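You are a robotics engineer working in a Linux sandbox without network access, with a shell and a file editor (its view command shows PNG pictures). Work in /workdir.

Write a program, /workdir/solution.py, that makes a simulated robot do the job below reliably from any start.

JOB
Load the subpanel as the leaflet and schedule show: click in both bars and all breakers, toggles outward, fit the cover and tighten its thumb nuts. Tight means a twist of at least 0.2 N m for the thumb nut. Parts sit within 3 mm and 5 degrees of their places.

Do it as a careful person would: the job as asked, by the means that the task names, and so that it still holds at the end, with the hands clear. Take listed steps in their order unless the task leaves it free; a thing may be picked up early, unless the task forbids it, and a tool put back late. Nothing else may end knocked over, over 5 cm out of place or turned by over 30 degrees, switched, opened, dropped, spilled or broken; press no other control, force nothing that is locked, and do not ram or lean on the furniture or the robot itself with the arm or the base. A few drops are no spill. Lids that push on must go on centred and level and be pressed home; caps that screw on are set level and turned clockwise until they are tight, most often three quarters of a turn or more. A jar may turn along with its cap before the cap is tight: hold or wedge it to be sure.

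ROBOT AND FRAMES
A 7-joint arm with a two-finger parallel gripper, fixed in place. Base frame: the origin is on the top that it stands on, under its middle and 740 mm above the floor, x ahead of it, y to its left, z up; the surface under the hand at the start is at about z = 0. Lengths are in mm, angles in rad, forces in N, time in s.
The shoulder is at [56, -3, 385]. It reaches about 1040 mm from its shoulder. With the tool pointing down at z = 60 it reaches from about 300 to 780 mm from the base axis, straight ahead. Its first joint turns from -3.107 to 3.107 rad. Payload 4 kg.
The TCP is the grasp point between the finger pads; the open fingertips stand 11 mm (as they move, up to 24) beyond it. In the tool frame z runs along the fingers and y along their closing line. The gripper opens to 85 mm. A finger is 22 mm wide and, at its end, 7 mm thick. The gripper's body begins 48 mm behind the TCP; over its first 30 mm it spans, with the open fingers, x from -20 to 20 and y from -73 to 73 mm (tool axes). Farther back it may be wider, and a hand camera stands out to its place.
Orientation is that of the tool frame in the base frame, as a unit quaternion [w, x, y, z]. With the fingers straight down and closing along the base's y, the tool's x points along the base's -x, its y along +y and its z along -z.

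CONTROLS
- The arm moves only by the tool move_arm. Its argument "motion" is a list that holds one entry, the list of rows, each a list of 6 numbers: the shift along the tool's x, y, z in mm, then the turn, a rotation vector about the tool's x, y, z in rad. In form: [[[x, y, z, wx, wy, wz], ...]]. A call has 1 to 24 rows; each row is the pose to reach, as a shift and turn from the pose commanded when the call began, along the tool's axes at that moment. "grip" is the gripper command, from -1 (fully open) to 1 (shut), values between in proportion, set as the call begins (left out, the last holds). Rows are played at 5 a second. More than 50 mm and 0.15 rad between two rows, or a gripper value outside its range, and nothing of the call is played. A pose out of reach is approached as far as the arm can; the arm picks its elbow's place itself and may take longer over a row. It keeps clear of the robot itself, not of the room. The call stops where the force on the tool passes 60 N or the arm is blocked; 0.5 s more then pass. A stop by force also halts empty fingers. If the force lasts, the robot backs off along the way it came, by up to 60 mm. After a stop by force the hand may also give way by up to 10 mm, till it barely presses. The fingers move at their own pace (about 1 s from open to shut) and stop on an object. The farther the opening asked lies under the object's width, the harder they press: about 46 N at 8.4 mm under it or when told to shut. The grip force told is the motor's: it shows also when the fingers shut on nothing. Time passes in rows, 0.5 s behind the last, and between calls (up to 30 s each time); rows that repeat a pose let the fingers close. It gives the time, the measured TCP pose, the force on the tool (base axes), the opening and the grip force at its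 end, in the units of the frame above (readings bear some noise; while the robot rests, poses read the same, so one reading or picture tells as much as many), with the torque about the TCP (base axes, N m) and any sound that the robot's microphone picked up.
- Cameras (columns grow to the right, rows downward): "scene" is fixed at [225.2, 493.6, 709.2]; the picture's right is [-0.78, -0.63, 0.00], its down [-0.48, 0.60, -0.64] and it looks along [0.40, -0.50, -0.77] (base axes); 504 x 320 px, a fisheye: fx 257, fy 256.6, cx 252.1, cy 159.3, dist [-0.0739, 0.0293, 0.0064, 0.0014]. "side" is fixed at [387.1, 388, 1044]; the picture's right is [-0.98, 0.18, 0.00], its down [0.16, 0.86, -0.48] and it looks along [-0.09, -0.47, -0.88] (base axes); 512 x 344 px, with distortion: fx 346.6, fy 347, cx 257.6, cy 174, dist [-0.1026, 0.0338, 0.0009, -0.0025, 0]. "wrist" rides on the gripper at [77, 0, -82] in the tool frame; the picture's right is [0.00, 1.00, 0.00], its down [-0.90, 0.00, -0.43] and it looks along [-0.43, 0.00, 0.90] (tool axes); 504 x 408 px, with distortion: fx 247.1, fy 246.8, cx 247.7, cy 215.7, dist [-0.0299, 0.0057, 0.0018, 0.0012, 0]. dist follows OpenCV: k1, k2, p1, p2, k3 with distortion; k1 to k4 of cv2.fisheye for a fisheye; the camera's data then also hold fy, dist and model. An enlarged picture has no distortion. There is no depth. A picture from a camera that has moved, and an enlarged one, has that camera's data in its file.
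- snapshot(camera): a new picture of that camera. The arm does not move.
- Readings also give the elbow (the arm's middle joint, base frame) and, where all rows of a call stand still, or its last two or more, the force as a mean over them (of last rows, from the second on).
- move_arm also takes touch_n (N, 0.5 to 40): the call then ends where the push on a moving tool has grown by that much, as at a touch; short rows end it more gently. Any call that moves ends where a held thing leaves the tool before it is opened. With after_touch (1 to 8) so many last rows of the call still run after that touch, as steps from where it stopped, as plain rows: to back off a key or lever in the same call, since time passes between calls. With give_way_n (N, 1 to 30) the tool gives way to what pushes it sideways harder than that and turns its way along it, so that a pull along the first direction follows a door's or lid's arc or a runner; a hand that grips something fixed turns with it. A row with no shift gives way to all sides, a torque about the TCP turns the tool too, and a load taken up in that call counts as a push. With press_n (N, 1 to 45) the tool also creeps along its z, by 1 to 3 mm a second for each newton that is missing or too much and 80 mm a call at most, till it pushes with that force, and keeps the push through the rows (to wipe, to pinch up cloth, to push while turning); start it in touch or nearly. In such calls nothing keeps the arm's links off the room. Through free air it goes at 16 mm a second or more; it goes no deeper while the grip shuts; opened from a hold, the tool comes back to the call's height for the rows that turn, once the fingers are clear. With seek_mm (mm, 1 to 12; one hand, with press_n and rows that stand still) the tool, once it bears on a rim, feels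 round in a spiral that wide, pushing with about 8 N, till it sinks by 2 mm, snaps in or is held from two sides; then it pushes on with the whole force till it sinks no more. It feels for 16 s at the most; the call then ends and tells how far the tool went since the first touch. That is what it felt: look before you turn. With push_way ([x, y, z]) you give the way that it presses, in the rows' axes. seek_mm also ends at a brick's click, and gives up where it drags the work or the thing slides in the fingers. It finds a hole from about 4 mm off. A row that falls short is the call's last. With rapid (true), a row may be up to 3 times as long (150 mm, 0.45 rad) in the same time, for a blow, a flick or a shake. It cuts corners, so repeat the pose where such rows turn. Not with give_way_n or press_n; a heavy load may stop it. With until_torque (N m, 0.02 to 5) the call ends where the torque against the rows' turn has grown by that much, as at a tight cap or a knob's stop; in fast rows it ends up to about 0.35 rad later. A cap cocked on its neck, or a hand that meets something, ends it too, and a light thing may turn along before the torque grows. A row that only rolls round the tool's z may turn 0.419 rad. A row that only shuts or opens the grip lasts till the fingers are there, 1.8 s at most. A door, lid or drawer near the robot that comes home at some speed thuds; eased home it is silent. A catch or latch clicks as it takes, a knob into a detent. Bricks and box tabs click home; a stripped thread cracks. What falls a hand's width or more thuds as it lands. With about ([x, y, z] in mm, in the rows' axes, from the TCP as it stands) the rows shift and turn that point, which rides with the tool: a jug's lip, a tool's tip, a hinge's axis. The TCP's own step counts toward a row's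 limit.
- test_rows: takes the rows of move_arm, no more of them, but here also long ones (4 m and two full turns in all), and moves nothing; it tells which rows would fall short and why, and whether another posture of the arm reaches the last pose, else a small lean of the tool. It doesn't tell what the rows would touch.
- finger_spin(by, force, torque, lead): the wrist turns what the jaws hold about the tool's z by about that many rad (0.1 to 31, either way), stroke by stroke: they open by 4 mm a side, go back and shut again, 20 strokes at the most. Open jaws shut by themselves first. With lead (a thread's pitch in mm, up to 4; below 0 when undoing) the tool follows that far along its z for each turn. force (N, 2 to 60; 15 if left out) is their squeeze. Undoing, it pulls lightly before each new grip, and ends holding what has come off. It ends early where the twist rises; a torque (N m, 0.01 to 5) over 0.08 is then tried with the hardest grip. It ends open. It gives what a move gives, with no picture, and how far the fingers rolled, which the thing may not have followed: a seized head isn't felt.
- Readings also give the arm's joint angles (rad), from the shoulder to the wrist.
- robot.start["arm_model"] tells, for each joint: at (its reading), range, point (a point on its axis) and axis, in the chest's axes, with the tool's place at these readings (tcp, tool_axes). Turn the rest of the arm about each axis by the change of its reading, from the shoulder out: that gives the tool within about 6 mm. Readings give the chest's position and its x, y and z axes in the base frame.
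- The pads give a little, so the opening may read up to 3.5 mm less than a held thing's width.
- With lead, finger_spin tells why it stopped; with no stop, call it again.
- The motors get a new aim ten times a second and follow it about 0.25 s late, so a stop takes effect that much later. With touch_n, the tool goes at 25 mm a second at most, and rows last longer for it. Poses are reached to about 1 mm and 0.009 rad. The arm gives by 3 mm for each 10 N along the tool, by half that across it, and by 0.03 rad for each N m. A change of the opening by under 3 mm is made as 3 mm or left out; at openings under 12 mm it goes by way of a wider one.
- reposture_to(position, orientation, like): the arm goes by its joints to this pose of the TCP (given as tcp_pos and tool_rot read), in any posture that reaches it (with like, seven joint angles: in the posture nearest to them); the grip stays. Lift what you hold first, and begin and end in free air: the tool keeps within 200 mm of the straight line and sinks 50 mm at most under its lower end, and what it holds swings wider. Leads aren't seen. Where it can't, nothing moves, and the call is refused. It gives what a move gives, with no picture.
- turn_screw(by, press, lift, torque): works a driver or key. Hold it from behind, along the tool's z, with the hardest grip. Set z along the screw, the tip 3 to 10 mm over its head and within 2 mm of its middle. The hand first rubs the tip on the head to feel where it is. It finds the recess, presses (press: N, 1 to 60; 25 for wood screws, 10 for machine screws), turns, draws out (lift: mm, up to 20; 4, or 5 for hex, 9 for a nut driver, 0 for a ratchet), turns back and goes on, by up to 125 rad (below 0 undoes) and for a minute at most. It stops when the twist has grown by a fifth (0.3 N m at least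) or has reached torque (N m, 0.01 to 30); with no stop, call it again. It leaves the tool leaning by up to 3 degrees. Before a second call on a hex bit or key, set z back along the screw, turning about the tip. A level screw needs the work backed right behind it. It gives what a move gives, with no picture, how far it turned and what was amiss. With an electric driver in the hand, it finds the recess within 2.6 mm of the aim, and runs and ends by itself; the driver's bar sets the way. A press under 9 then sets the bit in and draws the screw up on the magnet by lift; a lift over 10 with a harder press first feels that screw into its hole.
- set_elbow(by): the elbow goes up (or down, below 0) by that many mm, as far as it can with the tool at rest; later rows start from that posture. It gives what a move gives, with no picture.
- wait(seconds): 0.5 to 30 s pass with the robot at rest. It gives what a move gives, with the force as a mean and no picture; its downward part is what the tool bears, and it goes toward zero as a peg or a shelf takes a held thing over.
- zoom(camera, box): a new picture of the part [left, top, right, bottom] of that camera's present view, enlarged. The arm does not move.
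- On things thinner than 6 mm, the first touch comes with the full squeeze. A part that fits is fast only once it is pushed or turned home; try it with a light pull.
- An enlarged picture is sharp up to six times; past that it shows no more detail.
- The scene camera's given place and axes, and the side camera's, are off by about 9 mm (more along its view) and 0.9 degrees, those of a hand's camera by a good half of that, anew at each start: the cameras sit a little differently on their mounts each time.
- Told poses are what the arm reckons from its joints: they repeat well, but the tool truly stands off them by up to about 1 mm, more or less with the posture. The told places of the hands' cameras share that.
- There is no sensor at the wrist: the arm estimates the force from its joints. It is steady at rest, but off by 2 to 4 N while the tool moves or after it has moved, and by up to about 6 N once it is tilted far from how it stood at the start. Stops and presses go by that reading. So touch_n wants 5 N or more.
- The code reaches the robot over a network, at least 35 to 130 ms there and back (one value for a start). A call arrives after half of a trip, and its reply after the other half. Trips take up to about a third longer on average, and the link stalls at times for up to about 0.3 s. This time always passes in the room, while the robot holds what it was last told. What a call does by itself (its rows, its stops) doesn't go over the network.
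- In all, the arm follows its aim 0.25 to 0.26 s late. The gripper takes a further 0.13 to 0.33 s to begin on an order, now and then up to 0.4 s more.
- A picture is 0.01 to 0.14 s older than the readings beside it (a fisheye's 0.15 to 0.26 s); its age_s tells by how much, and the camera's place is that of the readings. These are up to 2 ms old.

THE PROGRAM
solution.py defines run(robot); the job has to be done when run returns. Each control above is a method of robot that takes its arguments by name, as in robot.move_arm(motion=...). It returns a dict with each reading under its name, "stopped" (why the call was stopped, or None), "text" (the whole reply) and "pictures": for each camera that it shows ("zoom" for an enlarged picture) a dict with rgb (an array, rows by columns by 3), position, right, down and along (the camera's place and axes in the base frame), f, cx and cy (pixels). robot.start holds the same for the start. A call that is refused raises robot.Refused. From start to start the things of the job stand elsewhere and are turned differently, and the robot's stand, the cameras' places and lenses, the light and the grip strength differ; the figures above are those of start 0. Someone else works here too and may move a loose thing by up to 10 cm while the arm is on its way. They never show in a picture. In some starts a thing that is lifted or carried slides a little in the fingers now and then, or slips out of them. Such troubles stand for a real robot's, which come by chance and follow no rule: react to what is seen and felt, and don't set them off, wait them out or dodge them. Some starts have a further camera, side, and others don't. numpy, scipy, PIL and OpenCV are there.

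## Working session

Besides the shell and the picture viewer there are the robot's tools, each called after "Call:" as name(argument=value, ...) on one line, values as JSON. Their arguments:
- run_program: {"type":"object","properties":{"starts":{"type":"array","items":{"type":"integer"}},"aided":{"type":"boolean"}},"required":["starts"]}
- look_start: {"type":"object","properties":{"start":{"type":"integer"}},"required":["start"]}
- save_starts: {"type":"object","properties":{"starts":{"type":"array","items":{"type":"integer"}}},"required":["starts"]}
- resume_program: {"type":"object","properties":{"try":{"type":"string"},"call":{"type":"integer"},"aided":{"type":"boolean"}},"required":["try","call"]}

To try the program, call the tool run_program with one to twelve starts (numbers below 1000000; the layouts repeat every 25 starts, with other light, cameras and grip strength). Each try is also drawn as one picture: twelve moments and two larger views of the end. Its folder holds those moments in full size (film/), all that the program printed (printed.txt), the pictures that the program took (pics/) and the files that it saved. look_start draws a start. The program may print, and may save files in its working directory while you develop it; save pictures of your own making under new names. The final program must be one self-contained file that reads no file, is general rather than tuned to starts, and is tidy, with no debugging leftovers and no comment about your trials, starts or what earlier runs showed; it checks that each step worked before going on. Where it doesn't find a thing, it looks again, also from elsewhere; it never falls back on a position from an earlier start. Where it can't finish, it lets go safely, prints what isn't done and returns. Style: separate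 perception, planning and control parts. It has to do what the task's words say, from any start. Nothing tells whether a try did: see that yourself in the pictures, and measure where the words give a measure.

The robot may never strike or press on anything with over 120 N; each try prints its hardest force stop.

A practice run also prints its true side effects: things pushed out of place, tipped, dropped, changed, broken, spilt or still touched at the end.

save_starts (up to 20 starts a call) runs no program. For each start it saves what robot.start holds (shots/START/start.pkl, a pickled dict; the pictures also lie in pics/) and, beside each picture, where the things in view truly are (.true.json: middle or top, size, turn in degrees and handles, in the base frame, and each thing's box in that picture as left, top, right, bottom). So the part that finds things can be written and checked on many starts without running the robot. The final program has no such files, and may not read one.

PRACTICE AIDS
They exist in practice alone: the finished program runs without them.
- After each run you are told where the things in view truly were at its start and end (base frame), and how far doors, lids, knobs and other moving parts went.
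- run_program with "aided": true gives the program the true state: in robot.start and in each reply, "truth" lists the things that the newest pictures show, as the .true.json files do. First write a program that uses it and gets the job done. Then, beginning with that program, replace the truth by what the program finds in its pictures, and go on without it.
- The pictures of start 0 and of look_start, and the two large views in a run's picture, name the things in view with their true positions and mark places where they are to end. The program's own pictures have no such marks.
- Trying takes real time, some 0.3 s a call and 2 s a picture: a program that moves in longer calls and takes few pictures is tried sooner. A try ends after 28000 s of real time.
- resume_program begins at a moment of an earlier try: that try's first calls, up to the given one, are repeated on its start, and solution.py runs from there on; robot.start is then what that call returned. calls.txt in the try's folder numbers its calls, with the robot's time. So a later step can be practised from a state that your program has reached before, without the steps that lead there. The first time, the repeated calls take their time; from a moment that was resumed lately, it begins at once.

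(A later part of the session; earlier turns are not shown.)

```bash
cd /workdir; cat src/g_job.py
```

```text
# ======================================================================================
# Control: looking round
# ======================================================================================

class Scout:
    """Takes the hand clear of everything from pose to pose, and the camera to what must be seen."""
    TALL = STAND + box(2000, 2000, (0, 325))        # nothing on the worktop is higher
    BEHIND = box(670, (180, 540), (0, 320))         # where the boards stand, in the panel's frame
    LOOKS = [(380, 0, -2.2), (220, 0, -2.2), (300, 36, None), (220, 0, -0.7),       # distance, slant, wrist's roll
             (220, 0, 0.7), (300, -36, None), (220, 0, 2.2), (380, 0, 2.2)]

    def __init__(self, arm):
        self.arm, self.scene, self.part = arm, None, None       # `part` is the one in hand
        self.unseen = Boxes()                                   # room to keep out of for now
        self.failed = []                                        # poses of the tool at which a grip did not work

    def obstacles(self):
        known = self.scene and self.scene.panel is not None
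        return self.scene.solids(without=self.part) + self.unseen if known else self.TALL

    def route(self, goal, obstacles=None):
        body = hand(int(round(self.arm.opening)))
        if self.arm.held:
            body += self.part.model.shape.body.at(inverse(self.arm.held.pose))
        return plan_route(self.arm.tool, goal, body, self.obstacles() if obstacles is None else obstacles)

    def go(self, goal, obstacles=None):
        self.arm.follow(self.route(goal, obstacles))

    def go_to_first(self, goals, obstacles=None):
        """Takes the hand to the first of these poses that it can get to, and tells which that is."""
        for k, goal in enumerate(goals[:10]):
            try:
                route = self.route(goal, obstacles)
            except Setback:
                continue
            self.arm.follow(route)
            return k
        raise Setback('the hand cannot get there')

    def go_to_see(self, points, distance, sides=FROM_ABOVE, without=None):
        self.go_to_first(lookouts(points, sides, distance, self.arm.tool, int(round(self.arm.opening)),
                                  self.obstacles(), self.scene.solids(without=without)))

    def survey(self):
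        """Finds the panel, the boards and the parts."""
        arm, views = self.arm, []
        arm.slide(shift(max(0, 395 - arm.tool[2, 3]) * Z) @ arm.tool @ twist(arm.joints[6] / 3 * Z), 45)
        for distance in (480, 580):
            for swing in np.linspace(-105, 93, 7)[::-1 if arm.tool[1, 3] > 0 else 1]:
                self.go(overlook(swing, distance), self.TALL)
                views.append(arm.look())
            self.scene = Scene(table_shade(views))
            if any(self.measure_panel(guess) for guess in self.scene.panel_guesses(views)):
                break
        else:
            raise Setback('the panel is not to be seen')
        for view in views:
            view.remount(arm.mount)
        self.find_boards(views)
        views += self.tour()
        self.scene.find_boards(views)
        self.scene.search(views, *self.scene.region(), MODELS)

    def find_boards(self, views):
        """Finds the leaflet and the schedule in these pictures, or else in more, taken from their front."""
        panel = self.scene.panel
        self.scene.find_boards(views)
        self.unseen = self.BEHIND.at(panel)
        for x in (-350, 0, 350):
            if len(self.scene.boards) < 2:
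                with suppress(Setback):
                    self.go_to_see(apply(panel, [x, 300, 120] + 80 * CUBE), 450, facing(-panel[:3, 1]))
                    views.append(self.arm.look())
                    self.scene.find_boards(views)
        self.unseen = Boxes()

    def measure_panel(self, guess):
        """Tells whether the panel is near the guess. If so, looks at it from near and far and with the hand
        turned every way, which also tells how the camera sits on its mount."""
        arm, sightings = self.arm, []

        def look(pose, distance, obstacles, sides=FROM_ABOVE, roll=None):
            corners = PANEL_HULL.at(pose).corners()
            self.go_to_first(lookouts(corners, sides, distance, arm.tool, int(FULL_OPENING), obstacles, roll=roll),
                             obstacles)
            view = arm.look(corners, 12 if sightings else 80)
            found = sight_panel(pose, view, 20 if sightings else 80)
            if found.score > 0.45:
                sightings.append((view, inverse(view.pose) @ found.pose))
                arm.mount, pose = calibrate(sightings)
            return pose

        with suppress(Setback):
            guess = look(guess, 470, self.TALL)
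        if not sightings:
            return False
        low = STAND + box(2000, 2000, (0, 90)) + self.BEHIND.at(guess)
        for distance, slant, roll in self.LOOKS:
            with suppress(Setback):
                guess = look(guess, distance, low, sides_near(slanted(slant, guess[:3, 0])), roll)
        self.scene.panel = guess
        return True

    def tour(self, sides=FROM_ABOVE):
        """Pictures that between them show the whole worktop from above."""
        unseen, views = self.scene.ground(), []
        blockers = self.scene.fixtures() + PANEL_HULL.at(self.scene.panel)
        for _ in range(18):
            apart = np.linalg.norm(unseen[:, None] - unseen, axis=2)
            gain = (apart < 170).sum(1) / (np.linalg.norm(unseen - self.arm.tool[:3, 3], axis=1) + 100)
            if not len(unseen):
                break
            apart = apart[gain.argmax()]
            done = apart < 90
            with suppress(Setback):
                self.go_to_see(unseen[apart < 170], 340, sides)
                views.append(self.arm.look())
                done |= covered(views[-1], unseen, blockers)
            unseen = unseen[~done]
        return views

    def inspect(self, part):
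        """Looks closely at a part and round it; returns what lies there now, if anything."""
        corners, middle = part.body.corners(), part.middle
        self.go_to_see(corners, 380 if part.model is PLATE else 260, without=part)
        views = [self.arm.look(), self.arm.look(corners, 25)]
        now = self.update(views, middle)
        if now and now.model in BARS:
            for side in (1, -1):
                if now.screws < 0.8:
                    with suppress(Setback):
                        self.go_to_see(now.body.corners(), 240, facing(side * now.pose[:3, 2]), without=now)
                        views.append(self.arm.look(now.body.corners()))
                        self.scene.track(views[1:])
        return now

    def update(self, views, spot, reach=130):
        self.scene.track(views)
        self.scene.search(views, spot - reach, spot + reach, MODELS[1:], thorough=True)
        near = [part for part in self.scene.loose if np.linalg.norm((part.middle - spot)[:2]) < 30]
        return max(near, key=lambda part: part.score, default=None)

    def rummage(self, model, spot):
        """Looks from five sides for a part that lies on or against something near a spot; returns it, if any."""
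        scene, views, space = self.scene, [], spot * (X + Y) + 40 * Z + CUBE * [150, 150, 40]
        scene.loose = [part for part in scene.loose if part.model is not model
                       or not part.lodged and part.score > SURE or abs(part.middle - spot)[:2].max() > 150]
        for way in [Z] + [slanted(24, heading(angle)) for angle in range(0, 360, 90)]:
            with suppress(Setback):
                self.go_to_see(space, 370, sides_near(way))
                views.append(self.arm.look(space, 20))
        if not views:
            return None
        found = fit(scene.assembly(), scene.panel, views, FLAT, 5)
        if found.score > LIKELY and found.seen > 0.5:
            scene.move_panel(found.pose)
        return scene.search_space(views, space.min(0), space.max(0), model)

    def find(self, kind):
        """A loose part of this kind that a close look has just borne out."""
        for attempt in range(3):
            passed = []
            while candidates := [part for part in self.scene.candidates(kind, doubtful=attempt > 0)
                                 if all(np.linalg.norm(part.middle - spot) > 20 for spot in passed)]:
                part = min(candidates, key=lambda each: 6 * each.misfits.get(kind, 1) + self.effort(each))
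                passed.append(part.middle)
                part = self.inspect(part)
                if part and part.kind is kind and part.sharp:
                    return part
            views = self.tour(sides_near(slanted(25, heading(120 * attempt))))
            self.scene.track(views)
            self.scene.search(views, *self.scene.region(), MODELS, thorough=attempt > 0)
        raise Missing(f'no {kind.name} is to be seen')

    def effort(self, part):
        """How hard a part is to take, by the room round it, how well it was seen, and earlier failures."""
        cramped = min(grip_costs(part.pose, part.model.grips, self.scene.solids(without=part)).min(), 5)
        failures = sum(np.linalg.norm(tool[:3, 3] - part.middle) < 50 for tool in self.failed)
        return cramped - 4 * part.score + 2 * failures


# ======================================================================================
# Control: the job
# ======================================================================================

class Job(Scout):
    ATTEMPTS = 12
    NUDGES = [(0, 0), (0, -0.8), (0, 0.8), (0.8, 0), (-0.8, 0), (1.3, -1.3), (-1.3, -1.3), (1.3, 1.3), (-1.3, 1.3)]

    def __init__(self, arm):
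        super().__init__(arm)
        self.view = None        # the last picture of the part in hand
        self.nut = None         # where the nut that was set on last will be once it is tight
        self.turns = 0.0        # how far it has been turned
        self.astray = []        # the model of each part that fell and isn't flat on the table, and where it fell

    def complete(self, place):
        self.fill(place)
        self.reseat()
        if place.kind is THUMB_NUT:
            self.screw_down(place)

    def fill(self, place):
        """Brings a part of the right kind to its place and makes it fast, with several attempts."""
        searched_panel = False
        for _ in range(self.ATTEMPTS):
            try:
                self.retrieve()
                self.bring(self.find(place.kind), place)
                return
            except Missing:
                if searched_panel:
                    raise
                self.astray.append((place.kind.model, self.scene.panel[:3, 3]))
                searched_panel = True
            except Setback as setback:
                print(f'{place.kind.name}, {place.where}: {setback}; trying again')
                self.recover()
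        raise Setback(f'the {place.kind.name} would not go to its place')

    def bring(self, part, place):
        for _ in range(5):
            transfer = Transfer(self.scene, part, place)
            self.pick_up(part, transfer)
            target, is_place = self.carry(transfer)
            if is_place:
                return self.install(place, target)
            unsure = self.arm.held.play
            self.set_down(target)
            if unsure:
                part = self.find(place.kind)
        raise Setback('it could not be turned the right way')

    def pick_up(self, part, transfer):
        grips = transfer.grips(part)
        if not grips:
            raise Setback('there is no room for the fingers')
        grips.sort(key=lambda grip: sum(max(difference(part.pose @ grip.pose, tool)) < 12 for tool in self.failed))
        self.take(part, grips)
        self.arm.slide(shift(20 * Z) @ self.arm.aim, 10)

    def take(self, part, grips, in_panel=False):
        """Closes the fingers on a part, with the first of these grips that the hand can get to."""
        arm = self.arm
        arm.set_fingers(grips[0].opening(in_panel))
        grip = grips[self.go_to_first([part.pose @ grip.pose @ shift(-APPROACH * Z) for grip in grips])]
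        arm.set_fingers(grip.opening(in_panel))
        self.failed.append(part.pose @ grip.pose)
        view = arm.look(part.body.corners())
        found = fit(part.model.shape, part.pose, [view], NEARLY_FLAT, 5, self.scene.solids(without=part))
        if found.score < 0.35 or difference(found.pose, part.pose)[0] > 4.5:
            raise Setback('it is no longer where it was')
        part.pose = found.pose
        tool = part.pose @ grip.pose
        arm.slide(tool @ shift(-APPROACH * Z))
        if arm.touch(tool, 12, 5.0):
            arm.back_off()
            raise Setback('the fingers met something')
        arm.settle(tool, 0.8)
        arm.set_fingers(0)
        if not grip.width - 4 < arm.opening < grip.width + grip.play + 3:
            arm.set_fingers(grip.opening(in_panel))
            arm.back_off()
            raise Setback('the fingers did not close on it as they should')
        self.failed.pop()
        taken = inverse(part.pose) @ arm.tool
        self.part, arm.held = part, replace(grip, pose=shift(taken[:3, 3] - grip.pose[:3, 3]) @ grip.pose)

    def carry(self, transfer):
        """Takes the part to hover over its next stop; returns that, and whether it is the part's place."""
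        for _ in range(4):
            target, is_place = self.hover(transfer)
            if self.arm.held.play or self.check_hold(target):
                return target, is_place
        raise Setback('it keeps sliding in the fingers')

    def hover(self, transfer):
        targets = transfer.targets(self.arm.held)
        return targets[self.go_to_first([shift((self.part.model.hover if is_place else 25) * Z) @ target
                                         @ self.arm.held.pose for target, is_place in targets])]

    def check_hold(self, target):
        """Measures how the part lies in the fingers, and tells whether it has stayed put; if not, this grip
        no longer serves to fit it. What lies behind it can mislead, so bad news gets a second look."""
        arm = self.arm
        found, slid = self.measure_hold(target)
        if slid or found.score < 0.3:
            self.go_to_first([shift(apply(turn(Z, bearing(target[:3, 0]) + angle), [9, 11, 14])) @ arm.aim
                              for angle in range(0, 360, 90)] + [arm.aim])
            found, slid = self.measure_hold(target)
        if found.score < 0.25:
            raise Setback('it cannot be made out in the fingers')
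        arm.held.pose = inverse(found.pose) @ self.view.tool
        arm.held.firm &= not slid
        return not slid

    def measure_hold(self, target):
        """Fits the part in hand to a picture that also shows where it is to go."""
        arm, part, shape = self.arm, self.part, self.part.model.shape
        poses = (arm.tool @ inverse(arm.held.pose), target)
        self.view = arm.look(np.vstack([shape.body.at(pose).corners() for pose in poses]), 45)
        return fit_in_hand(shape, arm.held, part.pose[2, :3], self.view, self.scene.solids(without=part))

    def set_down(self, target):
        tool = target @ self.arm.held.pose
        self.arm.slide(shift(max(self.arm.tool[2, 3] - tool[2, 3], 3) * Z) @ tool)
        self.arm.touch(shift(-12 * Z) @ tool)
        self.part.pose = target
        self.let_go()

    def let_go(self, in_panel=False):
        self.arm.ease()
        self.arm.set_fingers(self.arm.held.opening(in_panel))
        self.part = None
        self.arm.back_off()

    def install(self, place, target):
        arm, part, scene = self.arm, self.part, self.scene
        reference = LOADED if part.model in (PLATE, KNOB) else scene.assembly()
        hiding = solid(part.model.shape.body.at(arm.tool @ inverse(arm.held.pose)),
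                       *(each.body for each in scene.fitted if each.model in (PLATE, KNOB)))
        panel = fit(reference, scene.panel, [self.view], ALMOST_FIXED, 2.5, hiding).pose
        seen = panel @ inverse(scene.panel) @ target
        if part.model is PLATE:
            self.seat_cover(seen)
        elif part.model is KNOB:
            self.start_nut(seen)
        else:
            self.click_in(seen, panel)
        part.pose = target
        scene.loose.remove(part)
        scene.fitted.append(part)
        scene.move_panel(panel)
        self.let_go(in_panel=True)

    def lower(self, target, clear, home, axes):
        """Lowers the part from `clear` mm above its place, a little aside each time, and yields
        whenever it has come within `home` mm of it. Gives up once the part has slid in the fingers."""
        arm, seat, snaps = self.arm, target @ self.arm.held.pose, self.arm.snaps

        def height():
            return arm.tool[2, 3] - seat[2, 3]

        for nudge in self.NUDGES:
            aside = axes[:3, :2] @ nudge
            arm.settle(shift(aside + clear * Z) @ seat)
            arm.touch(shift(aside - 4 * Z) @ seat)
            slid = height() >= home and self.measure_hold(target)[1]
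            if height() >= home and not slid:
                arm.press(10, seek_mm=3)
            if height() < home or arm.snaps > snaps:
                yield
                slid = height() < -3.5
            arm.ease()
            arm.slide(shift((seat[2, 3] + clear - arm.aim[2, 3]) * Z) @ arm.aim)
            if slid:
                break
        arm.slide(shift(self.part.model.hover * Z) @ seat)
        raise Setback('it does not go in')

    def click_in(self, target, panel):
        arm, snaps = self.arm, self.arm.snaps
        seat = shift(-1.5 * panel[:3, 1] * (self.part.model in BREAKERS)) @ target @ arm.held.pose
        arm.slide(shift(self.part.model.hover * Z) @ seat)
        if arm.touch(shift(9 * Z) @ seat, 10, 5.0):
            arm.slide(shift(self.part.model.hover * Z) @ seat)
            raise Setback('something is in its way')
        for _ in self.lower(target, 7, 3, panel):
            if self.press_home(snaps):
                return

    def press_home(self, snaps):
        """Presses ever harder until a snap is heard beyond so many; tells whether one was."""
        for force in (32, 45):
            if self.arm.snaps == snaps:
                self.arm.press(force)
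        return self.arm.snaps > snaps

    def reseat(self):
        """Presses the fitted parts home again, the nearest first, while one is known to have come loose."""
        arm, here = self.arm, self.arm.tool[:3, 3]
        for part in sorted(self.scene.fitted[:-1], key=lambda each: np.linalg.norm(each.middle - here)):
            if not arm.pops:
                return
            grips = [grip for grip in part.model.grips if grip.firm]
            costs = grip_costs(part.pose, grips, self.scene.solids(without=part), True)[0]
            self.take(part, [grips[k] for k in np.argsort(costs)], in_panel=True)
            arm.pops -= self.press_home(arm.snaps)
            self.let_go(in_panel=True)
        arm.pops = 0

    def seat_cover(self, target):
        for _ in self.lower(target, 22, 2, target):
            return self.arm.press(12)

    def start_nut(self, target):
        """Sets a nut over the stud's tip, down to where the thread begins."""
        next(self.lower(target, 19, 10, target))
        self.nut = shift((self.arm.tool @ inverse(self.arm.held.pose))[:3, 3] * (X + Y) + target[2, 3] * Z)
        self.turns = 0.0

    def screw_down(self, place):
        """Tightens the nut that was just set on. If that fails, looks for it, and sets it on anew if it is gone."""
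        for _ in range(4):
            part = self.scene.fitted[-1]
            try:
                return self.tighten(part)
            except Setback as setback:
                print(f'{place.kind.name}, {place.where}: {setback}; trying again')
            self.go_to_see(part.body.corners(), 260, without=part)
            guess = shift(max(THREAD - self.turns, 0) * Z) @ self.nut
            found = fit(NUT, guess, [self.arm.look(part.body.corners(), 40)], FLAT, 20)
            if found.score > LIKELY:
                self.nut = shift((found.pose - guess)[:3, 3]) @ self.nut
            else:
                self.scene.fitted.pop()
                self.fill(place)
        raise Setback('the nut cannot be tightened')

    def tighten(self, part):
        """Turns the nut down its thread, stroke by stroke, until it is tight."""
        arm = self.arm
        grip, length = plan_strokes(self.nut, self.scene.solids(without=part))
        self.go(self.nut @ grip.pose @ shift(-APPROACH * Z))
        try:
            while self.turns < THREAD + 6:
                rise = shift(max(THREAD - self.turns, 0) * Z)
                arm.settle(rise @ self.nut @ grip.pose, 0.9)
                arm.set_fingers(0)
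                if arm.opening < grip.width - 4:
                    raise Setback('the jaws missed it')
                self.nut = centred(self.nut, grip, arm.tool)
                if self.twist(rise @ self.nut, grip, length, self.turns > THREAD + 0.3):
                    return
                self.nut, self.turns = centred(self.nut, grip, arm.tool), self.turns + length / 360
                arm.set_fingers(grip.opening())
                arm.play(stroke(rise @ self.nut, grip, length, 0))
            raise Setback('it does not get tight')
        finally:
            arm.set_fingers(grip.opening())
            arm.back_off()

    def twist(self, nut, grip, length, overdue):
        """One clockwise stroke, in single steps wherever the nut resists; tells whether it is tight.
        A tight nut stays behind, and its corners force the jaws apart: that takes about 0.5 N m."""
        arm, angle = self.arm, 0.0
        while angle < length - 8 and (overdue or arm.play(stroke(nut, grip, angle, length), until_torque=0.3)):
            angle = max(angle, (10 - bearing((inverse(nut) @ arm.tool @ inverse(grip.pose))[:3, 0])) % 360 - 10)
            narrowest = arm.opening
            for tool in stroke(nut, grip, angle, min(angle + 60, length)):
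                arm.play([tool, tool])
                narrowest = min(narrowest, arm.opening)
                if arm.opening > narrowest + 1.1:
                    return True
            angle += 60
        return False

    def recover(self):
        """Gets the hand free after a setback: a part in it is set aside, one that fell is looked for."""
        for attempt in range(3):
            if self.arm.held:
                with suppress(Setback):
                    self.set_aside(by_touch=attempt > 0)
        if self.arm.held:
            raise Setback('the hand cannot get rid of a part')
        if self.part:
            with suppress(Setback):
                self.look_for_fallen()

    def set_aside(self, by_touch):
        transfer = Transfer(self.scene, self.part, None)
        if by_touch:
            self.arm.touch(shift(40 * Z) @ self.arm.aim, 20, 5.0)
        self.set_down((self.hover if by_touch else self.carry)(transfer)[0])

    def look_for_fallen(self):
        def count():
            return sum(part.model is model and part.score > 0.4 for part in self.scene.loose)

        model, spot = self.part.model, self.arm.tool[:3, 3] * (X + Y)
        self.scene.loose.remove(self.part)
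        self.astray.append((model, spot))
        self.part, before = None, count()
        self.arm.set_fingers(self.arm.opening + 20)
        self.go_to_see(spot + 60 * CUBE * (X + Y) + 10 * Z, 330)
        self.arm.set_fingers(FULL_OPENING)
        self.update([self.arm.look()], spot, 250)
        if count() > before and PANEL_HULL.at(self.scene.panel).distance(spot[None]).min() > 0:
            self.astray.pop()

    def retrieve(self):
        """Finds the parts that have come to lie on or against something, and lays them flat on the table."""
        while self.astray:
            (model, spot), middle = self.astray[-1], self.scene.panel[:3, 3]
            part = self.rummage(model, spot)
            if not part and 30 < np.linalg.norm((spot - middle)[:2]) < 300:
                part = self.rummage(model, middle)
            if part and part.lodged:
                self.astray[-1], transfer = (model, part.middle), Transfer(self.scene, part, None)
                self.pick_up(part, transfer)
            self.astray.pop()
            if self.arm.held:
                self.set_down(self.carry(transfer)[0])

    def stand_clear(self):
        """Lowers onto whatever is below anything that is still in hand, and takes the hand up and away."""
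        arm = self.arm
        if arm.held:
            with suppress(Setback):
                arm.touch(shift(-arm.tool[2, 3] * Z) @ arm.tool)
                self.let_go()
        try:
            self.go(overlook(np.clip(bearing(arm.tool[:3, 3] - SHOULDER), -90, 90)))
        except Setback:
            arm.touch(shift(max(200 - arm.tool[2, 3], 0) * Z) @ arm.tool, 15, 5.0)


def run(robot):
    job, todo = Job(Arm(robot)), list(PLACES)
    try:
        job.survey()
        while todo:
            job.complete(todo[0])
            todo.pop(0)
    except Setback as setback:
        print(f'Stopped: {setback}. Not done:', '; '.join(f'{place.kind.name} ({place.where})' for place in todo))
    with suppress(Setback):
        job.stand_clear()
```

```bash
cd /workdir; cat src/d_search.py
```

```text
# ======================================================================================
# Perception: searching the table for things
# ======================================================================================

def shade(rgb):
    """Lightness, warmth (red over blue) and greenness of colours, each on a log scale."""
    return np.log(np.asarray(rgb, np.float32) + 8) @ np.float32([[1 / 3, 1, -0.5], [1 / 3, 0, 1], [1 / 3, -1, -0.5]])


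def table_shade(views):
    """The shade of the wooden top, which makes up the warmer part of the ground round the robot."""
    ground = np.array([radius * heading(angle) for radius in range(200, 600, 20) for angle in range(-90, 90, 3)])
    shades = np.vstack([shade(view.colours(ground[view.shows(ground, Boxes())])) for view in views])
    return np.median(shades[shades[:, 1] > np.percentile(shades[:, 1], 45)], axis=0)


class PlanMap:
    """The edges and tints that several pictures agree on, as seen from straight above, level by level."""
    WAYS = 12
    GREY, NOT_GREY, WARM, NOT_WARM = range(WAYS, WAYS + 4)

    def __init__(self, views, table, low, high, cell, blockers=Boxes()):
        self.views, self.table, self.blockers = views, table, blockers
        self.low, self.cell = np.array(low[:2], float), cell
        self.size = ((np.array(high[:2]) - self.low) / cell).astype(int) // 4 * 4
        self.levels = {}

    def layer(self, view, height):
        """One picture laid flat at this height: edge directions (as doubled angles), warmth and weight."""
        columns, rows = ((np.arange(n // 4) * 4 + 1.5) * self.cell + start for n, start in zip(self.size, self.low))
        points = np.stack(np.meshgrid(columns, rows, height), -1)[:, :, 0]
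        steepness = unit(view.eye - points)[..., 2]
        usable = view.frames(points, 6) & (steepness > 0.55)
        if not usable.any():
            return 0.0
        usable[usable] = ~(view.fingers.grown(3) + self.blockers).hide(points[usable], view.eye)
        weight = cv2.erode((usable * steepness ** 4).astype(np.float32), np.ones((2, 2)))
        pixels, weight = (cv2.resize(a.astype(np.float32), self.size) for a in (view.project(points), weight))
        per_cell = self.cell * view.focal[0] / (view.eye[2] - height)
        flat = view.sample(cv2.GaussianBlur(view.tone, (0, 0), 0.4 * per_cell), pixels)
        dx, dy = cv2.Sobel(flat, -1, 1, 0, scale=1 / 8), cv2.Sobel(flat, -1, 0, 1, scale=1 / 8)
        xx, yy, xy = (cv2.transform(a * b, np.ones((1, 3))) for a, b in ((dx, dx), (dy, dy), (dx, dy)))
        energy = xx + yy + 0.45 ** 2
        warmth = 2 * np.log(flat[..., 0] / flat[..., 2]) - self.table[1]
        return np.stack([(xx - yy) / energy, 2 * xy / energy, warmth, np.ones_like(xx)]) * weight

    def level(self, height):
        """Votes (up to 100) in each cell for an edge facing each of the ways, and for the tints."""
        if height not in self.levels:
            total = np.zeros((4, *self.size[::-1]), np.float32)
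            for view in self.views:
                total += self.layer(view, height)
            cos, sin, warmth, sure = total / (total[3] + 0.03)
            doubled = 2 * np.pi * np.arange(self.WAYS) / self.WAYS
            edges = [np.maximum(cos * np.cos(a) + sin * np.sin(a), -0.2) for a in doubled]
            grey, warm = (np.clip(10 * sign * warmth - 1.4, -1, 1) * sure for sign in (-1, 1))
            self.levels[height] = [(100 * image).astype(np.int16) for image in edges + [grey, -grey, warm, -warm]]
        return self.levels[height]

    def match(self, shape, rest, count):
        """The most likely poses of a shape that rests like this."""
        points, facing, tint = plan_marks(shape, rest)
        levels = [self.level(int(round(z / 8) * 8)) for z in points[:, 2]]
        radius = np.linalg.norm(points[:, :2], axis=1).max()
        pad = int(radius / self.cell) + 2
        padded = {id(level): [np.pad(image, pad) for image in level] for level in {id(l): l for l in levels}.values()}
        width, depth = self.size
        best, best_yaw = np.zeros((depth, width), np.int16), np.zeros((depth, width), np.float32)
        for yaw in np.arange(-180, 180, np.degrees(1.5 * self.cell / radius)):
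            cells = np.rint(apply(turn(Z, yaw), points)[:, :2] / self.cell).astype(int) + pad
            ways = np.rint((facing + np.radians(yaw)) / np.pi * self.WAYS).astype(int) % self.WAYS
            votes = np.zeros_like(best)
            for level, channel, (u, v) in zip(levels, np.where(tint, tint, ways), cells):
                votes += padded[id(level)][channel][v:v + depth, u:u + width]
            best_yaw[votes > best] = yaw
            np.maximum(best, votes, out=best)
        found = []
        for _ in range(count):
            v, u = np.unravel_index(best.argmax(), best.shape)
            if best[v, u] < 15 * len(points):
                break
            pose = shift(*(self.low + self.cell * np.array([u, v])), 0) @ turn(Z, best_yaw[v, u]) @ rest
            found.append(Fit(pose, best[v, u] / 100 / len(points)))
            cv2.circle(best, (int(u), int(v)), int(max(0.3 * radius, 12) / self.cell), 0, -1)
        return found


def plan_marks(shape, rest):
    """What a resting shape shows from above: points, with the way that the edge there faces or
    else the tint to be found there. Points just round the shape are to show the table."""
    def some(rows, count):
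        return np.resize(dice.permutation(rows), (count * bool(len(rows)), 5))

    dice = np.random.default_rng(0)
    points, tangents = apply(rest, shape.points), shape.tangents @ rest[:3, :3].T
    upper = shape.outline & (abs(tangents[:, 2]) < 0.1) & (points[:, 2] > 1)
    for side in range(0, 360, 90):
        eye = apply(inverse(rest), 5000 * Z + 100 * heading(side))
        upper &= ~shape.body.grown(-0.15).hide(shape.sharp + 0.5 * rest[2, :3], eye)
    marks = [some(np.column_stack([points, np.arctan2(tangents[:, 0], -tangents[:, 1]), 0 * upper])[upper], 96)]

    body, margin = shape.body.at(rest), 2 + 0.03 * shape.radius
    spots = dice.uniform(-1, 1, (3000, 3)) * (shape.radius + 4 * margin) * (X + Y)
    tops = spots + body.top(spots)[:, None] * Z
    around = np.array([body.top(spots + margin * k * heading(a)) > 0 for k in (1, 3) for a in range(0, 360, 45)])
    warm = (shape.warm.at(rest).distance(tops) < 1.5).any(0)
    inner = around[:8].all(0) & (tops[:, 2] > 0)
    beside = around[8:].any(0) & ~around[:8].any(0) & (tops[:, 2] == 0)
    outside = PlanMap.NOT_GREY if (inner & ~warm).any() else PlanMap.NOT_WARM
    for chosen, tint in ((inner & ~warm, PlanMap.GREY), (inner & warm, PlanMap.WARM), (beside, outside)):
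        marks.append(some(np.column_stack([tops, 0 * warm, tint + 0 * warm])[chosen], 32))
    marks = np.vstack(marks)
    return marks[:, :3], marks[:, 3], marks[:, 4].astype(int)


class SpaceMap:
    """Votes throughout a space for edges that the known solids don't account for, and for blank
    faces where those should show edges. With them a shape is found at any height and slant."""
    RISE, LEVELS, SLANTS = 8, 18, 260
    BLANK = PlanMap.WAYS

    def __init__(self, views, table, low, high, cell, solids):
        known = Shape(solids[np.linalg.norm(solids.half, axis=1) < 300], step=4)
        plans = [PlanMap(pictures, table, low, high, cell, solids)
                 for pictures in (views, [view.sketch(known) for view in views])]
        seen, due = (np.stack([plan.level(self.RISE * k)[:self.BLANK] for k in range(self.LEVELS)], 1) for plan in plans)
        edges = np.maximum(seen, -10) * (1 - np.clip(due / 100, 0, 1))
        self.votes = np.vstack([edges, [np.minimum(due.max(0), 50) - seen.max(0)]]).astype(np.int16)
        self.low, self.cell = plans[0].low, np.array([cell, cell, self.RISE])

    def match(self, shape):
        """For each way that the shape may be turned, the pose that suits best; the likeliest first."""
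        pad, found = (shape.radius / self.cell).astype(int) + 2, []
        padded = np.pad(self.votes, [(0, 0)] + [(n, n) for n in pad[::-1]])
        padded[:, :pad[2]] = -100
        _, height, depth, width = np.subtract(self.votes.shape, (0, 4, 0, 0))
        for k in range(self.SLANTS):
            slant = np.degrees(np.arccos(1 - (2 * k + 1) / self.SLANTS))
            rest = turn(Y, slant) @ turn(Z, 137.5 * k) @ shift(-shape.middle)
            points, facing = space_marks(shape, rest)
            for yaw in np.arange(0, 360, np.degrees(1.7 * self.cell[0] / shape.radius)):
                cells = np.rint(apply(turn(Z, yaw), points) / self.cell).astype(int) + pad
                ways = np.rint((facing + np.radians(yaw)) / np.pi * PlanMap.WAYS).astype(int) % PlanMap.WAYS
                votes = np.zeros((height, depth, width), np.int16)
                for channel, (u, v, w) in itertools.zip_longest(ways, cells.tolist(), fillvalue=self.BLANK):
                    votes += padded[channel, w:w + height, v:v + depth, u:u + width]
                spot = np.unravel_index(votes.argmax(), votes.shape)[::-1] * self.cell + [*self.low, 0]
                found.append(Fit(shift(spot) @ turn(Z, yaw) @ rest, votes.max() / np.sqrt(len(points))))
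        return [each.pose for each in sorted(found, key=lambda each: -each.score)]


def space_marks(shape, rest):
    """What a slanting shape shows from above: points on its edges and then on its faces, and the ways
    that the edges face."""
    def thinned(points, share):
        return np.unique(np.rint(points[:, :2] / (share * shape.radius)), axis=0, return_index=True)[1]

    eye, tangents = shape.middle + 5000 * rest[2, :3], shape.tangents @ rest[:3, :3].T
    seen = shape.outline & (abs(tangents[:, 2]) < 0.75)
    seen &= ~shape.body.grown(-0.15).hide(shape.sharp + 0.5 * rest[2, :3], eye)
    edges = apply(rest, shape.points[seen])
    faces = np.vstack([shape.body.faces(share)[0] for share in (0.25, 0.5, 0.75)])
    faces = apply(rest, faces[~shape.body.hide(faces, eye)])
    faces = faces[np.linalg.norm((faces[:, None] - edges)[..., :2], axis=2).min(1) > 5]
    some = thinned(edges, 0.16)
    return np.vstack([edges[some], faces[thinned(faces, 0.2)]]), np.arctan2(tangents[:, 0], -tangents[:, 1])[seen][some]


def shown_share(view, shape, pose, blockers):
    return view.shows(apply(pose, shape.points[::len(shape.points) // 30 + 1]) + 0.5 * Z, blockers).mean()


def covered(view, points, blockers):
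    """Tells round which points on the table a picture shows enough to find a part there."""
    framed = np.all([view.shows(points + 30 * heading(angle), Boxes()) for angle in range(0, 360, 90)], axis=0)
    return framed & view.shows(points, blockers) & (unit(view.eye - points)[:, 2] > 0.72)


def best_views(views, shape, pose, blockers, count=3):
    """The pictures that show most of a thing, and most sharply."""
    worth = np.array([shown_share(view, shape, pose, blockers) ** 2 / view.grain(pose[:3, 3]) for view in views])
    return [views[i] for i in np.argsort(-worth)[:count] if worth[i] > 0.15 * worth.max()]


def face_shades(boxes, share, solids, views, steepest=-0.5):
    """The shades that pictures show on the faces of some boxes; `steepest` leaves out upright faces."""
    points, normals = boxes.faces(share)
    shades = [np.zeros((0, 3))]
    for view in views:
        facing = points[((unit(view.eye - points) * normals).sum(1) > 0.35) & (normals[:, 2] > steepest)]
        shades.append(shade(view.colours(facing[view.shows(facing, solids)])))
    return np.vstack(shades)


def breaker_misfits(model, pose, views, blockers, table):
    """How badly the colours of body and toggle suit each kind of breaker of this width."""
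    boxes = model.shape.body.at(pose)
    body = face_shades(boxes[1:3], 0.6, boxes + blockers, views, steepest=0.5)
    toggle = face_shades(boxes[3:], 0.45, boxes + blockers, views)
    misfits = {}
    for kind in (kind for kind in KINDS if kind.model is model):
        misfits[kind] = abs(np.median(body[:, 0]) - table[0] - kind.lightness) if len(body) else 0.5
        if len(body) and len(toggle):
            seen, due = np.array([np.median(toggle, 0) - np.median(body, 0), kind.toggle]) * [0.4, 1, 2]
            misfits[kind] += np.linalg.norm(seen - due * np.clip(seen @ due / (due @ due), 0.6, 1.6))
        else:
            misfits[kind] += 0.25
    return misfits


def screw_evidence(shape, pose, views, blockers):
    """Above 0 where the pictures show screws on the bar's top or a plain bottom, below 0 for the opposite."""
    along = np.arange(5 - shape.high[1], shape.high[1] - 5, 0.5).reshape(-1, 20)
    evidence = 0.0
    for view, (height, sign) in itertools.product(views, ((17.6, 1), (-0.2, -1))):
        points = apply(pose, along[..., None] * Y + height * Z)
        slant = sign * unit(view.eye - points[:, 10]) @ pose[:3, 2]
        usable = (slant > 0.3) & (view.grain(points[0, 0]) < 2.2 * slant)
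        usable &= view.shows(points[:, 0], blockers) & view.shows(points[:, -1], blockers)
        if usable.sum() >= 3:
            profile = shade(view.colours(points[usable])).mean(0)
            ripple = np.linalg.norm(np.fft.rfft(profile, axis=0)[1:4]) / 10
            evidence += sign * np.clip(np.log(ripple / 0.025), -1, 1)
    return evidence


@dataclass(eq=False)
class Part:
    model: Model
    pose: np.ndarray
    score: float = 0.0
    misfits: dict = field(default_factory=dict)     # how badly it suits each kind
    grain: float = np.inf                           # mm per pixel in the sharpest picture of it
    screws: float = 0.0                             # how clearly a bar's screws were seen

    @property
    def kind(self):
        return min(self.misfits, key=self.misfits.get)

    @property
    def sharp(self):
        return self.grain < (1.5 if self.model is PLATE else 1.0)

    @property
    def lodged(self):
        """Whether it lies on or against something, and not flat on the table."""
        return abs(self.pose[2, :3]).max() < 0.999 or self.body.corners()[:, 2].min() > 3.5

    @property
    def middle(self):
        return apply(self.pose, self.model.shape.middle)

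    @property
    def body(self):
        return self.model.shape.body.at(self.pose)

    @property
    def hull(self):
        """The body, with the cover counted as one block."""
        return box(145, 125, (0, 18)).at(self.pose) if self.model is PLATE else self.body


def leading(guesses):
    """The guesses that are promising and not far behind a rival at the same spot."""
    middles, scores = np.array([guess.middle[:2] for guess in guesses]), np.array([guess.score for guess in guesses])
    return [guess for guess, middle in zip(guesses, middles)
            if guess.score > max(0.3, scores[np.linalg.norm(middles - middle, axis=1) < 25].max() - 0.12)]


def judge(model, guess, views, blockers, table):
    """Fits a part near the guess. An upright breaker has the same outline either way round."""
    views = best_views(views, model.shape, guess, blockers)
    yaws = (0, 180) if model in BREAKERS and guess[2, 2] > 0.9 else (0,)
    return max((score_part(model, guess @ turn(Z, yaw), views, blockers, table) for yaw in yaws),
               key=lambda part: part.score)


def score_part(model, guess, views, blockers, table):
    """The part that fits near the guess, scored by its edges and its colours."""
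    shape = model.shape
    found = fit(shape, guess, views, FLAT, 5, blockers)
    part = Part(model, found.pose, misfits={kind: 0.0 for kind in KINDS if kind.model is model})
    warmth = face_shades(part.body[:3] if model in BREAKERS else part.body, 0.7, part.body + blockers, views)[:, 1]
    if found.score > 0.2 and len(warmth):
        tinted = (warmth - table[1]) * (1 if len(shape.warm) else -1) > 0.08
        part.score = found.score * min(1, found.seen / 0.2) * min(1, tinted.mean() / 0.7)
        part.grain = min(view.grain(part.middle) for view in views)
    if part.score and model in BREAKERS:
        part.misfits = breaker_misfits(model, part.pose, views, blockers, table)
        part.score -= 0.25 * min(part.misfits[part.kind], 0.8)
    if part.score and model in BARS:
        part.screws = screw_evidence(shape, part.pose, views, blockers)
        if part.screws < 0:
            part.pose, part.screws = part.pose @ about(8.5 * Z, turn(Y, 180)), -part.screws
    return part


class Scene:
    """What is known of the worktop: the panel, the boards behind it, and the parts."""
    FAMILIES = ((PLATE,), BREAKERS, (LONG,), (SHORT,), (KNOB,))

    def __init__(self, table):
        self.table = table
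        self.panel, self.boards = None, {}
        self.loose, self.fitted = [], []

    def fixtures(self):
        return solid(STAND, FENCE.at(self.panel), *(shape.body.at(pose) for shape, pose in self.boards.items()))

    def solids(self, without=None, with_panel=True):
        parts = [part.body for part in self.loose + self.fitted if part is not without]
        return solid(self.fixtures(), *parts, *([PANEL.body.at(self.panel)] if with_panel else []))

    def assembly(self):
        """The shape of the panel with the bars and the breakers that are in it."""
        parts = solid(*(part.body for part in self.fitted if part.model in BARS + BREAKERS)).at(inverse(self.panel))
        return Shape(PANEL.body + parts, step=7, bevel=0.35, drawn=PANEL.drawn + parts)

    def move_panel(self, pose):
        """Takes over a newer sighting of the panel, which stays flat on the table."""
        pose = flattened(pose)
        for part in self.fitted:
            part.pose = pose @ inverse(self.panel) @ part.pose
        self.panel = pose

    def region(self):
        corners = box(630, (-400, 440), 0).at(self.panel).corners()
        return np.maximum(corners.min(0)[:2], REACH[0]), np.minimum(corners.max(0)[:2], REACH[1])

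    def ground(self):
        """Points all over the part of the worktop where something may lie within reach."""
        points = apply(self.panel, [(x, y, 10) for x in range(-600, 601, 40) for y in range(-340, 421, 40)])
        taken = (self.fixtures() + PANEL_HULL.at(self.panel)).distance(points).min(0) < 15
        return points[~taken & (np.linalg.norm((points - SHOULDER)[:, :2], axis=1) < 900)]

    def candidates(self, kind, doubtful):
        """The loose parts that are of this kind, or may be for all that was seen of them."""
        family = next(family for family in self.FAMILIES if kind.model in family)
        return [part for part in self.loose
                if part.kind is kind or part.model in family and (doubtful or not part.sharp)]

    def panel_guesses(self, views):
        return [found.pose for found in PlanMap(views, self.table, *REACH, 5.0).match(PANEL, SAME, 3)]

    def find_boards(self, views):
        """Looks for the leaflet and the schedule, which stand behind the panel and face its front."""
        guesses = [self.panel @ shift(x, y, 0) for x in range(-500, 501, 40) for y in range(200, 321, 40)]
        self.boards = {}
        for shape in (LEAFLET, SCHEDULE_BOARD):
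            blockers = self.fixtures() + PANEL_HULL.at(self.panel)
            fits = [fit(shape, guess, best_views(views, shape, guess, blockers, 2), FLAT, 30, blockers)
                    for guess, gap in zip(guesses, shape.body.gaps(guesses, blockers)) if gap > -15]
            found = max(fits, key=lambda each: each.weight, default=Fit(SAME))
            if found.score > 0.35:
                self.boards[shape] = found.pose

    def track(self, views):
        """Refits the loose parts in view; drops and returns those that are no longer there."""
        gone = []
        for part in self.loose:
            blockers = self.solids(without=part)
            if max(shown_share(view, part.model.shape, part.pose, blockers) for view in views) > 0.75:
                now = judge(part.model, part.pose, views, blockers, self.table)
                if now.score > LIKELY and now.grain < 1.5 * part.grain:
                    vars(part).update(vars(now))
                elif now.score < UNLIKELY:
                    gone.append(part)
        self.loose = [part for part in self.loose if part not in gone]
        return gone

    def search(self, views, low, high, models, thorough=False):
        """Adds the parts of these models that the pictures show in a region, or corrects them.
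        A thorough search also tries the places and the ways to lie that only a fall brings about."""
        fixed, plan = self.fixtures() + PANEL_HULL.at(self.panel), None
        for family in self.FAMILIES:
            if not any(model in models and self.due(model) for model in family):
                continue
            if PLATE in family:
                self.search_map(PlanMap(views, self.table, low, high, 5.0, fixed), family, thorough)
            else:
                plan = plan or PlanMap(views, self.table, low, high, 3.0, fixed if thorough else fixed + self.cover())
                self.search_map(plan, family, thorough)
        for model in MODELS:
            if sum(part.model is model and part.score > SURE for part in self.loose) >= self.due(model):
                self.loose = [part for part in self.loose if part.model is not model or part.score > SURE]

    def search_space(self, views, low, high, model):
        """Adds and returns a part of this model that lies anyhow on or against the known things, if there is one."""
        def refit(pose):
            return fit(shape, fit(shape, pose, views, ANY_WAY, 5, solids).pose, views, ANY_WAY, 3, solids)

        def rests(poses, leeway):
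            return abs(shape.body.gaps(poses, solids + TABLE)) < leeway

        shape, solids = model.shape, self.solids()
        solids = solids[solids.distance((low + high)[None] / 2)[:, 0] < np.linalg.norm(high - low)]
        space = SpaceMap(views, self.table, low, high, max(3.0, shape.radius / 25), solids)
        guesses = np.array(space.match(shape)[:3000])
        fits = sorted(map(refit, guesses[rests(guesses, 8)][:120]), key=lambda each: -each.weight)[:10]
        fits += [refit(each.pose @ about(shape.middle, turn(axis, 180))) for each in fits for axis in (X, Y, Z)]
        found = max((each for each in fits if rests(each.pose, 3.5)), key=lambda each: each.weight, default=Fit(SAME))
        if found.score < 0.42:
            return None
        self.loose.append(score_part(model, found.pose, views, solids, self.table))
        return self.loose[-1]

    def due(self, model):
        """How many parts of this model are still to be fitted."""
        return sum(place.kind.model is model for place in PLACES) - sum(part.model is model for part in self.fitted)

    def cover(self):
        return solid(*(part.hull for part in self.loose if part.model is PLATE))

    def search_map(self, plan, family, thorough):
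        guesses = [Part(model, found.pose, found.score) for model in family
                   for rest in model.rests(model.lying + model.fallen * thorough)
                   for found in plan.match(model.shape, rest, 20 if family is BREAKERS else 6)]
        rivals = {}
        for guess in leading([guess for guess in guesses if guess.body.gaps(SAME, plan.blockers)[0] > -7]):
            beside = [part.body for part in self.loose if part.body.gaps(SAME, guess.body)[0] > -4]
            part = judge(guess.model, guess.pose, plan.views, solid(plan.blockers, *beside), self.table)
            rivals[part] = np.clip(guess.score - LIKELY, 0, 0.17) * (family is BREAKERS)
        for part in sorted(rivals, key=lambda rival: -rival.score):
            on_cover = part.model is not PLATE and part.body.gaps(SAME, self.cover())[0] < -3
            needed = SURE if on_cover else LIKELY - rivals[part]        # less where the plan speaks strongly for it
            if part.score > needed and part.body.gaps(SAME, plan.blockers)[0] > -3:
                self.admit(replace(part, pose=shift(2 * on_cover * Z) @ part.pose))

    def admit(self, part):
        """Takes a sighting in, unless it overlaps a part that is better founded."""
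        def merit(sighting):
            return sighting.score * {LONG: 0.6, SHORT: 0.6, KNOB: 0.45}.get(sighting.model, 1)

        clashes = [other for other in self.loose if part.body.gaps(SAME, other.body)[0] < -4
                   or part.model is other.model is PLATE]
        if all(merit(part) > merit(other) and part.grain < 1.5 * other.grain for other in clashes):
            self.loose = [other for other in self.loose if other not in clashes] + [part]


SURE, LIKELY, UNLIKELY = 0.5, 0.33, 0.2     # scores
REACH = (-450, -950), (950, 950)
```

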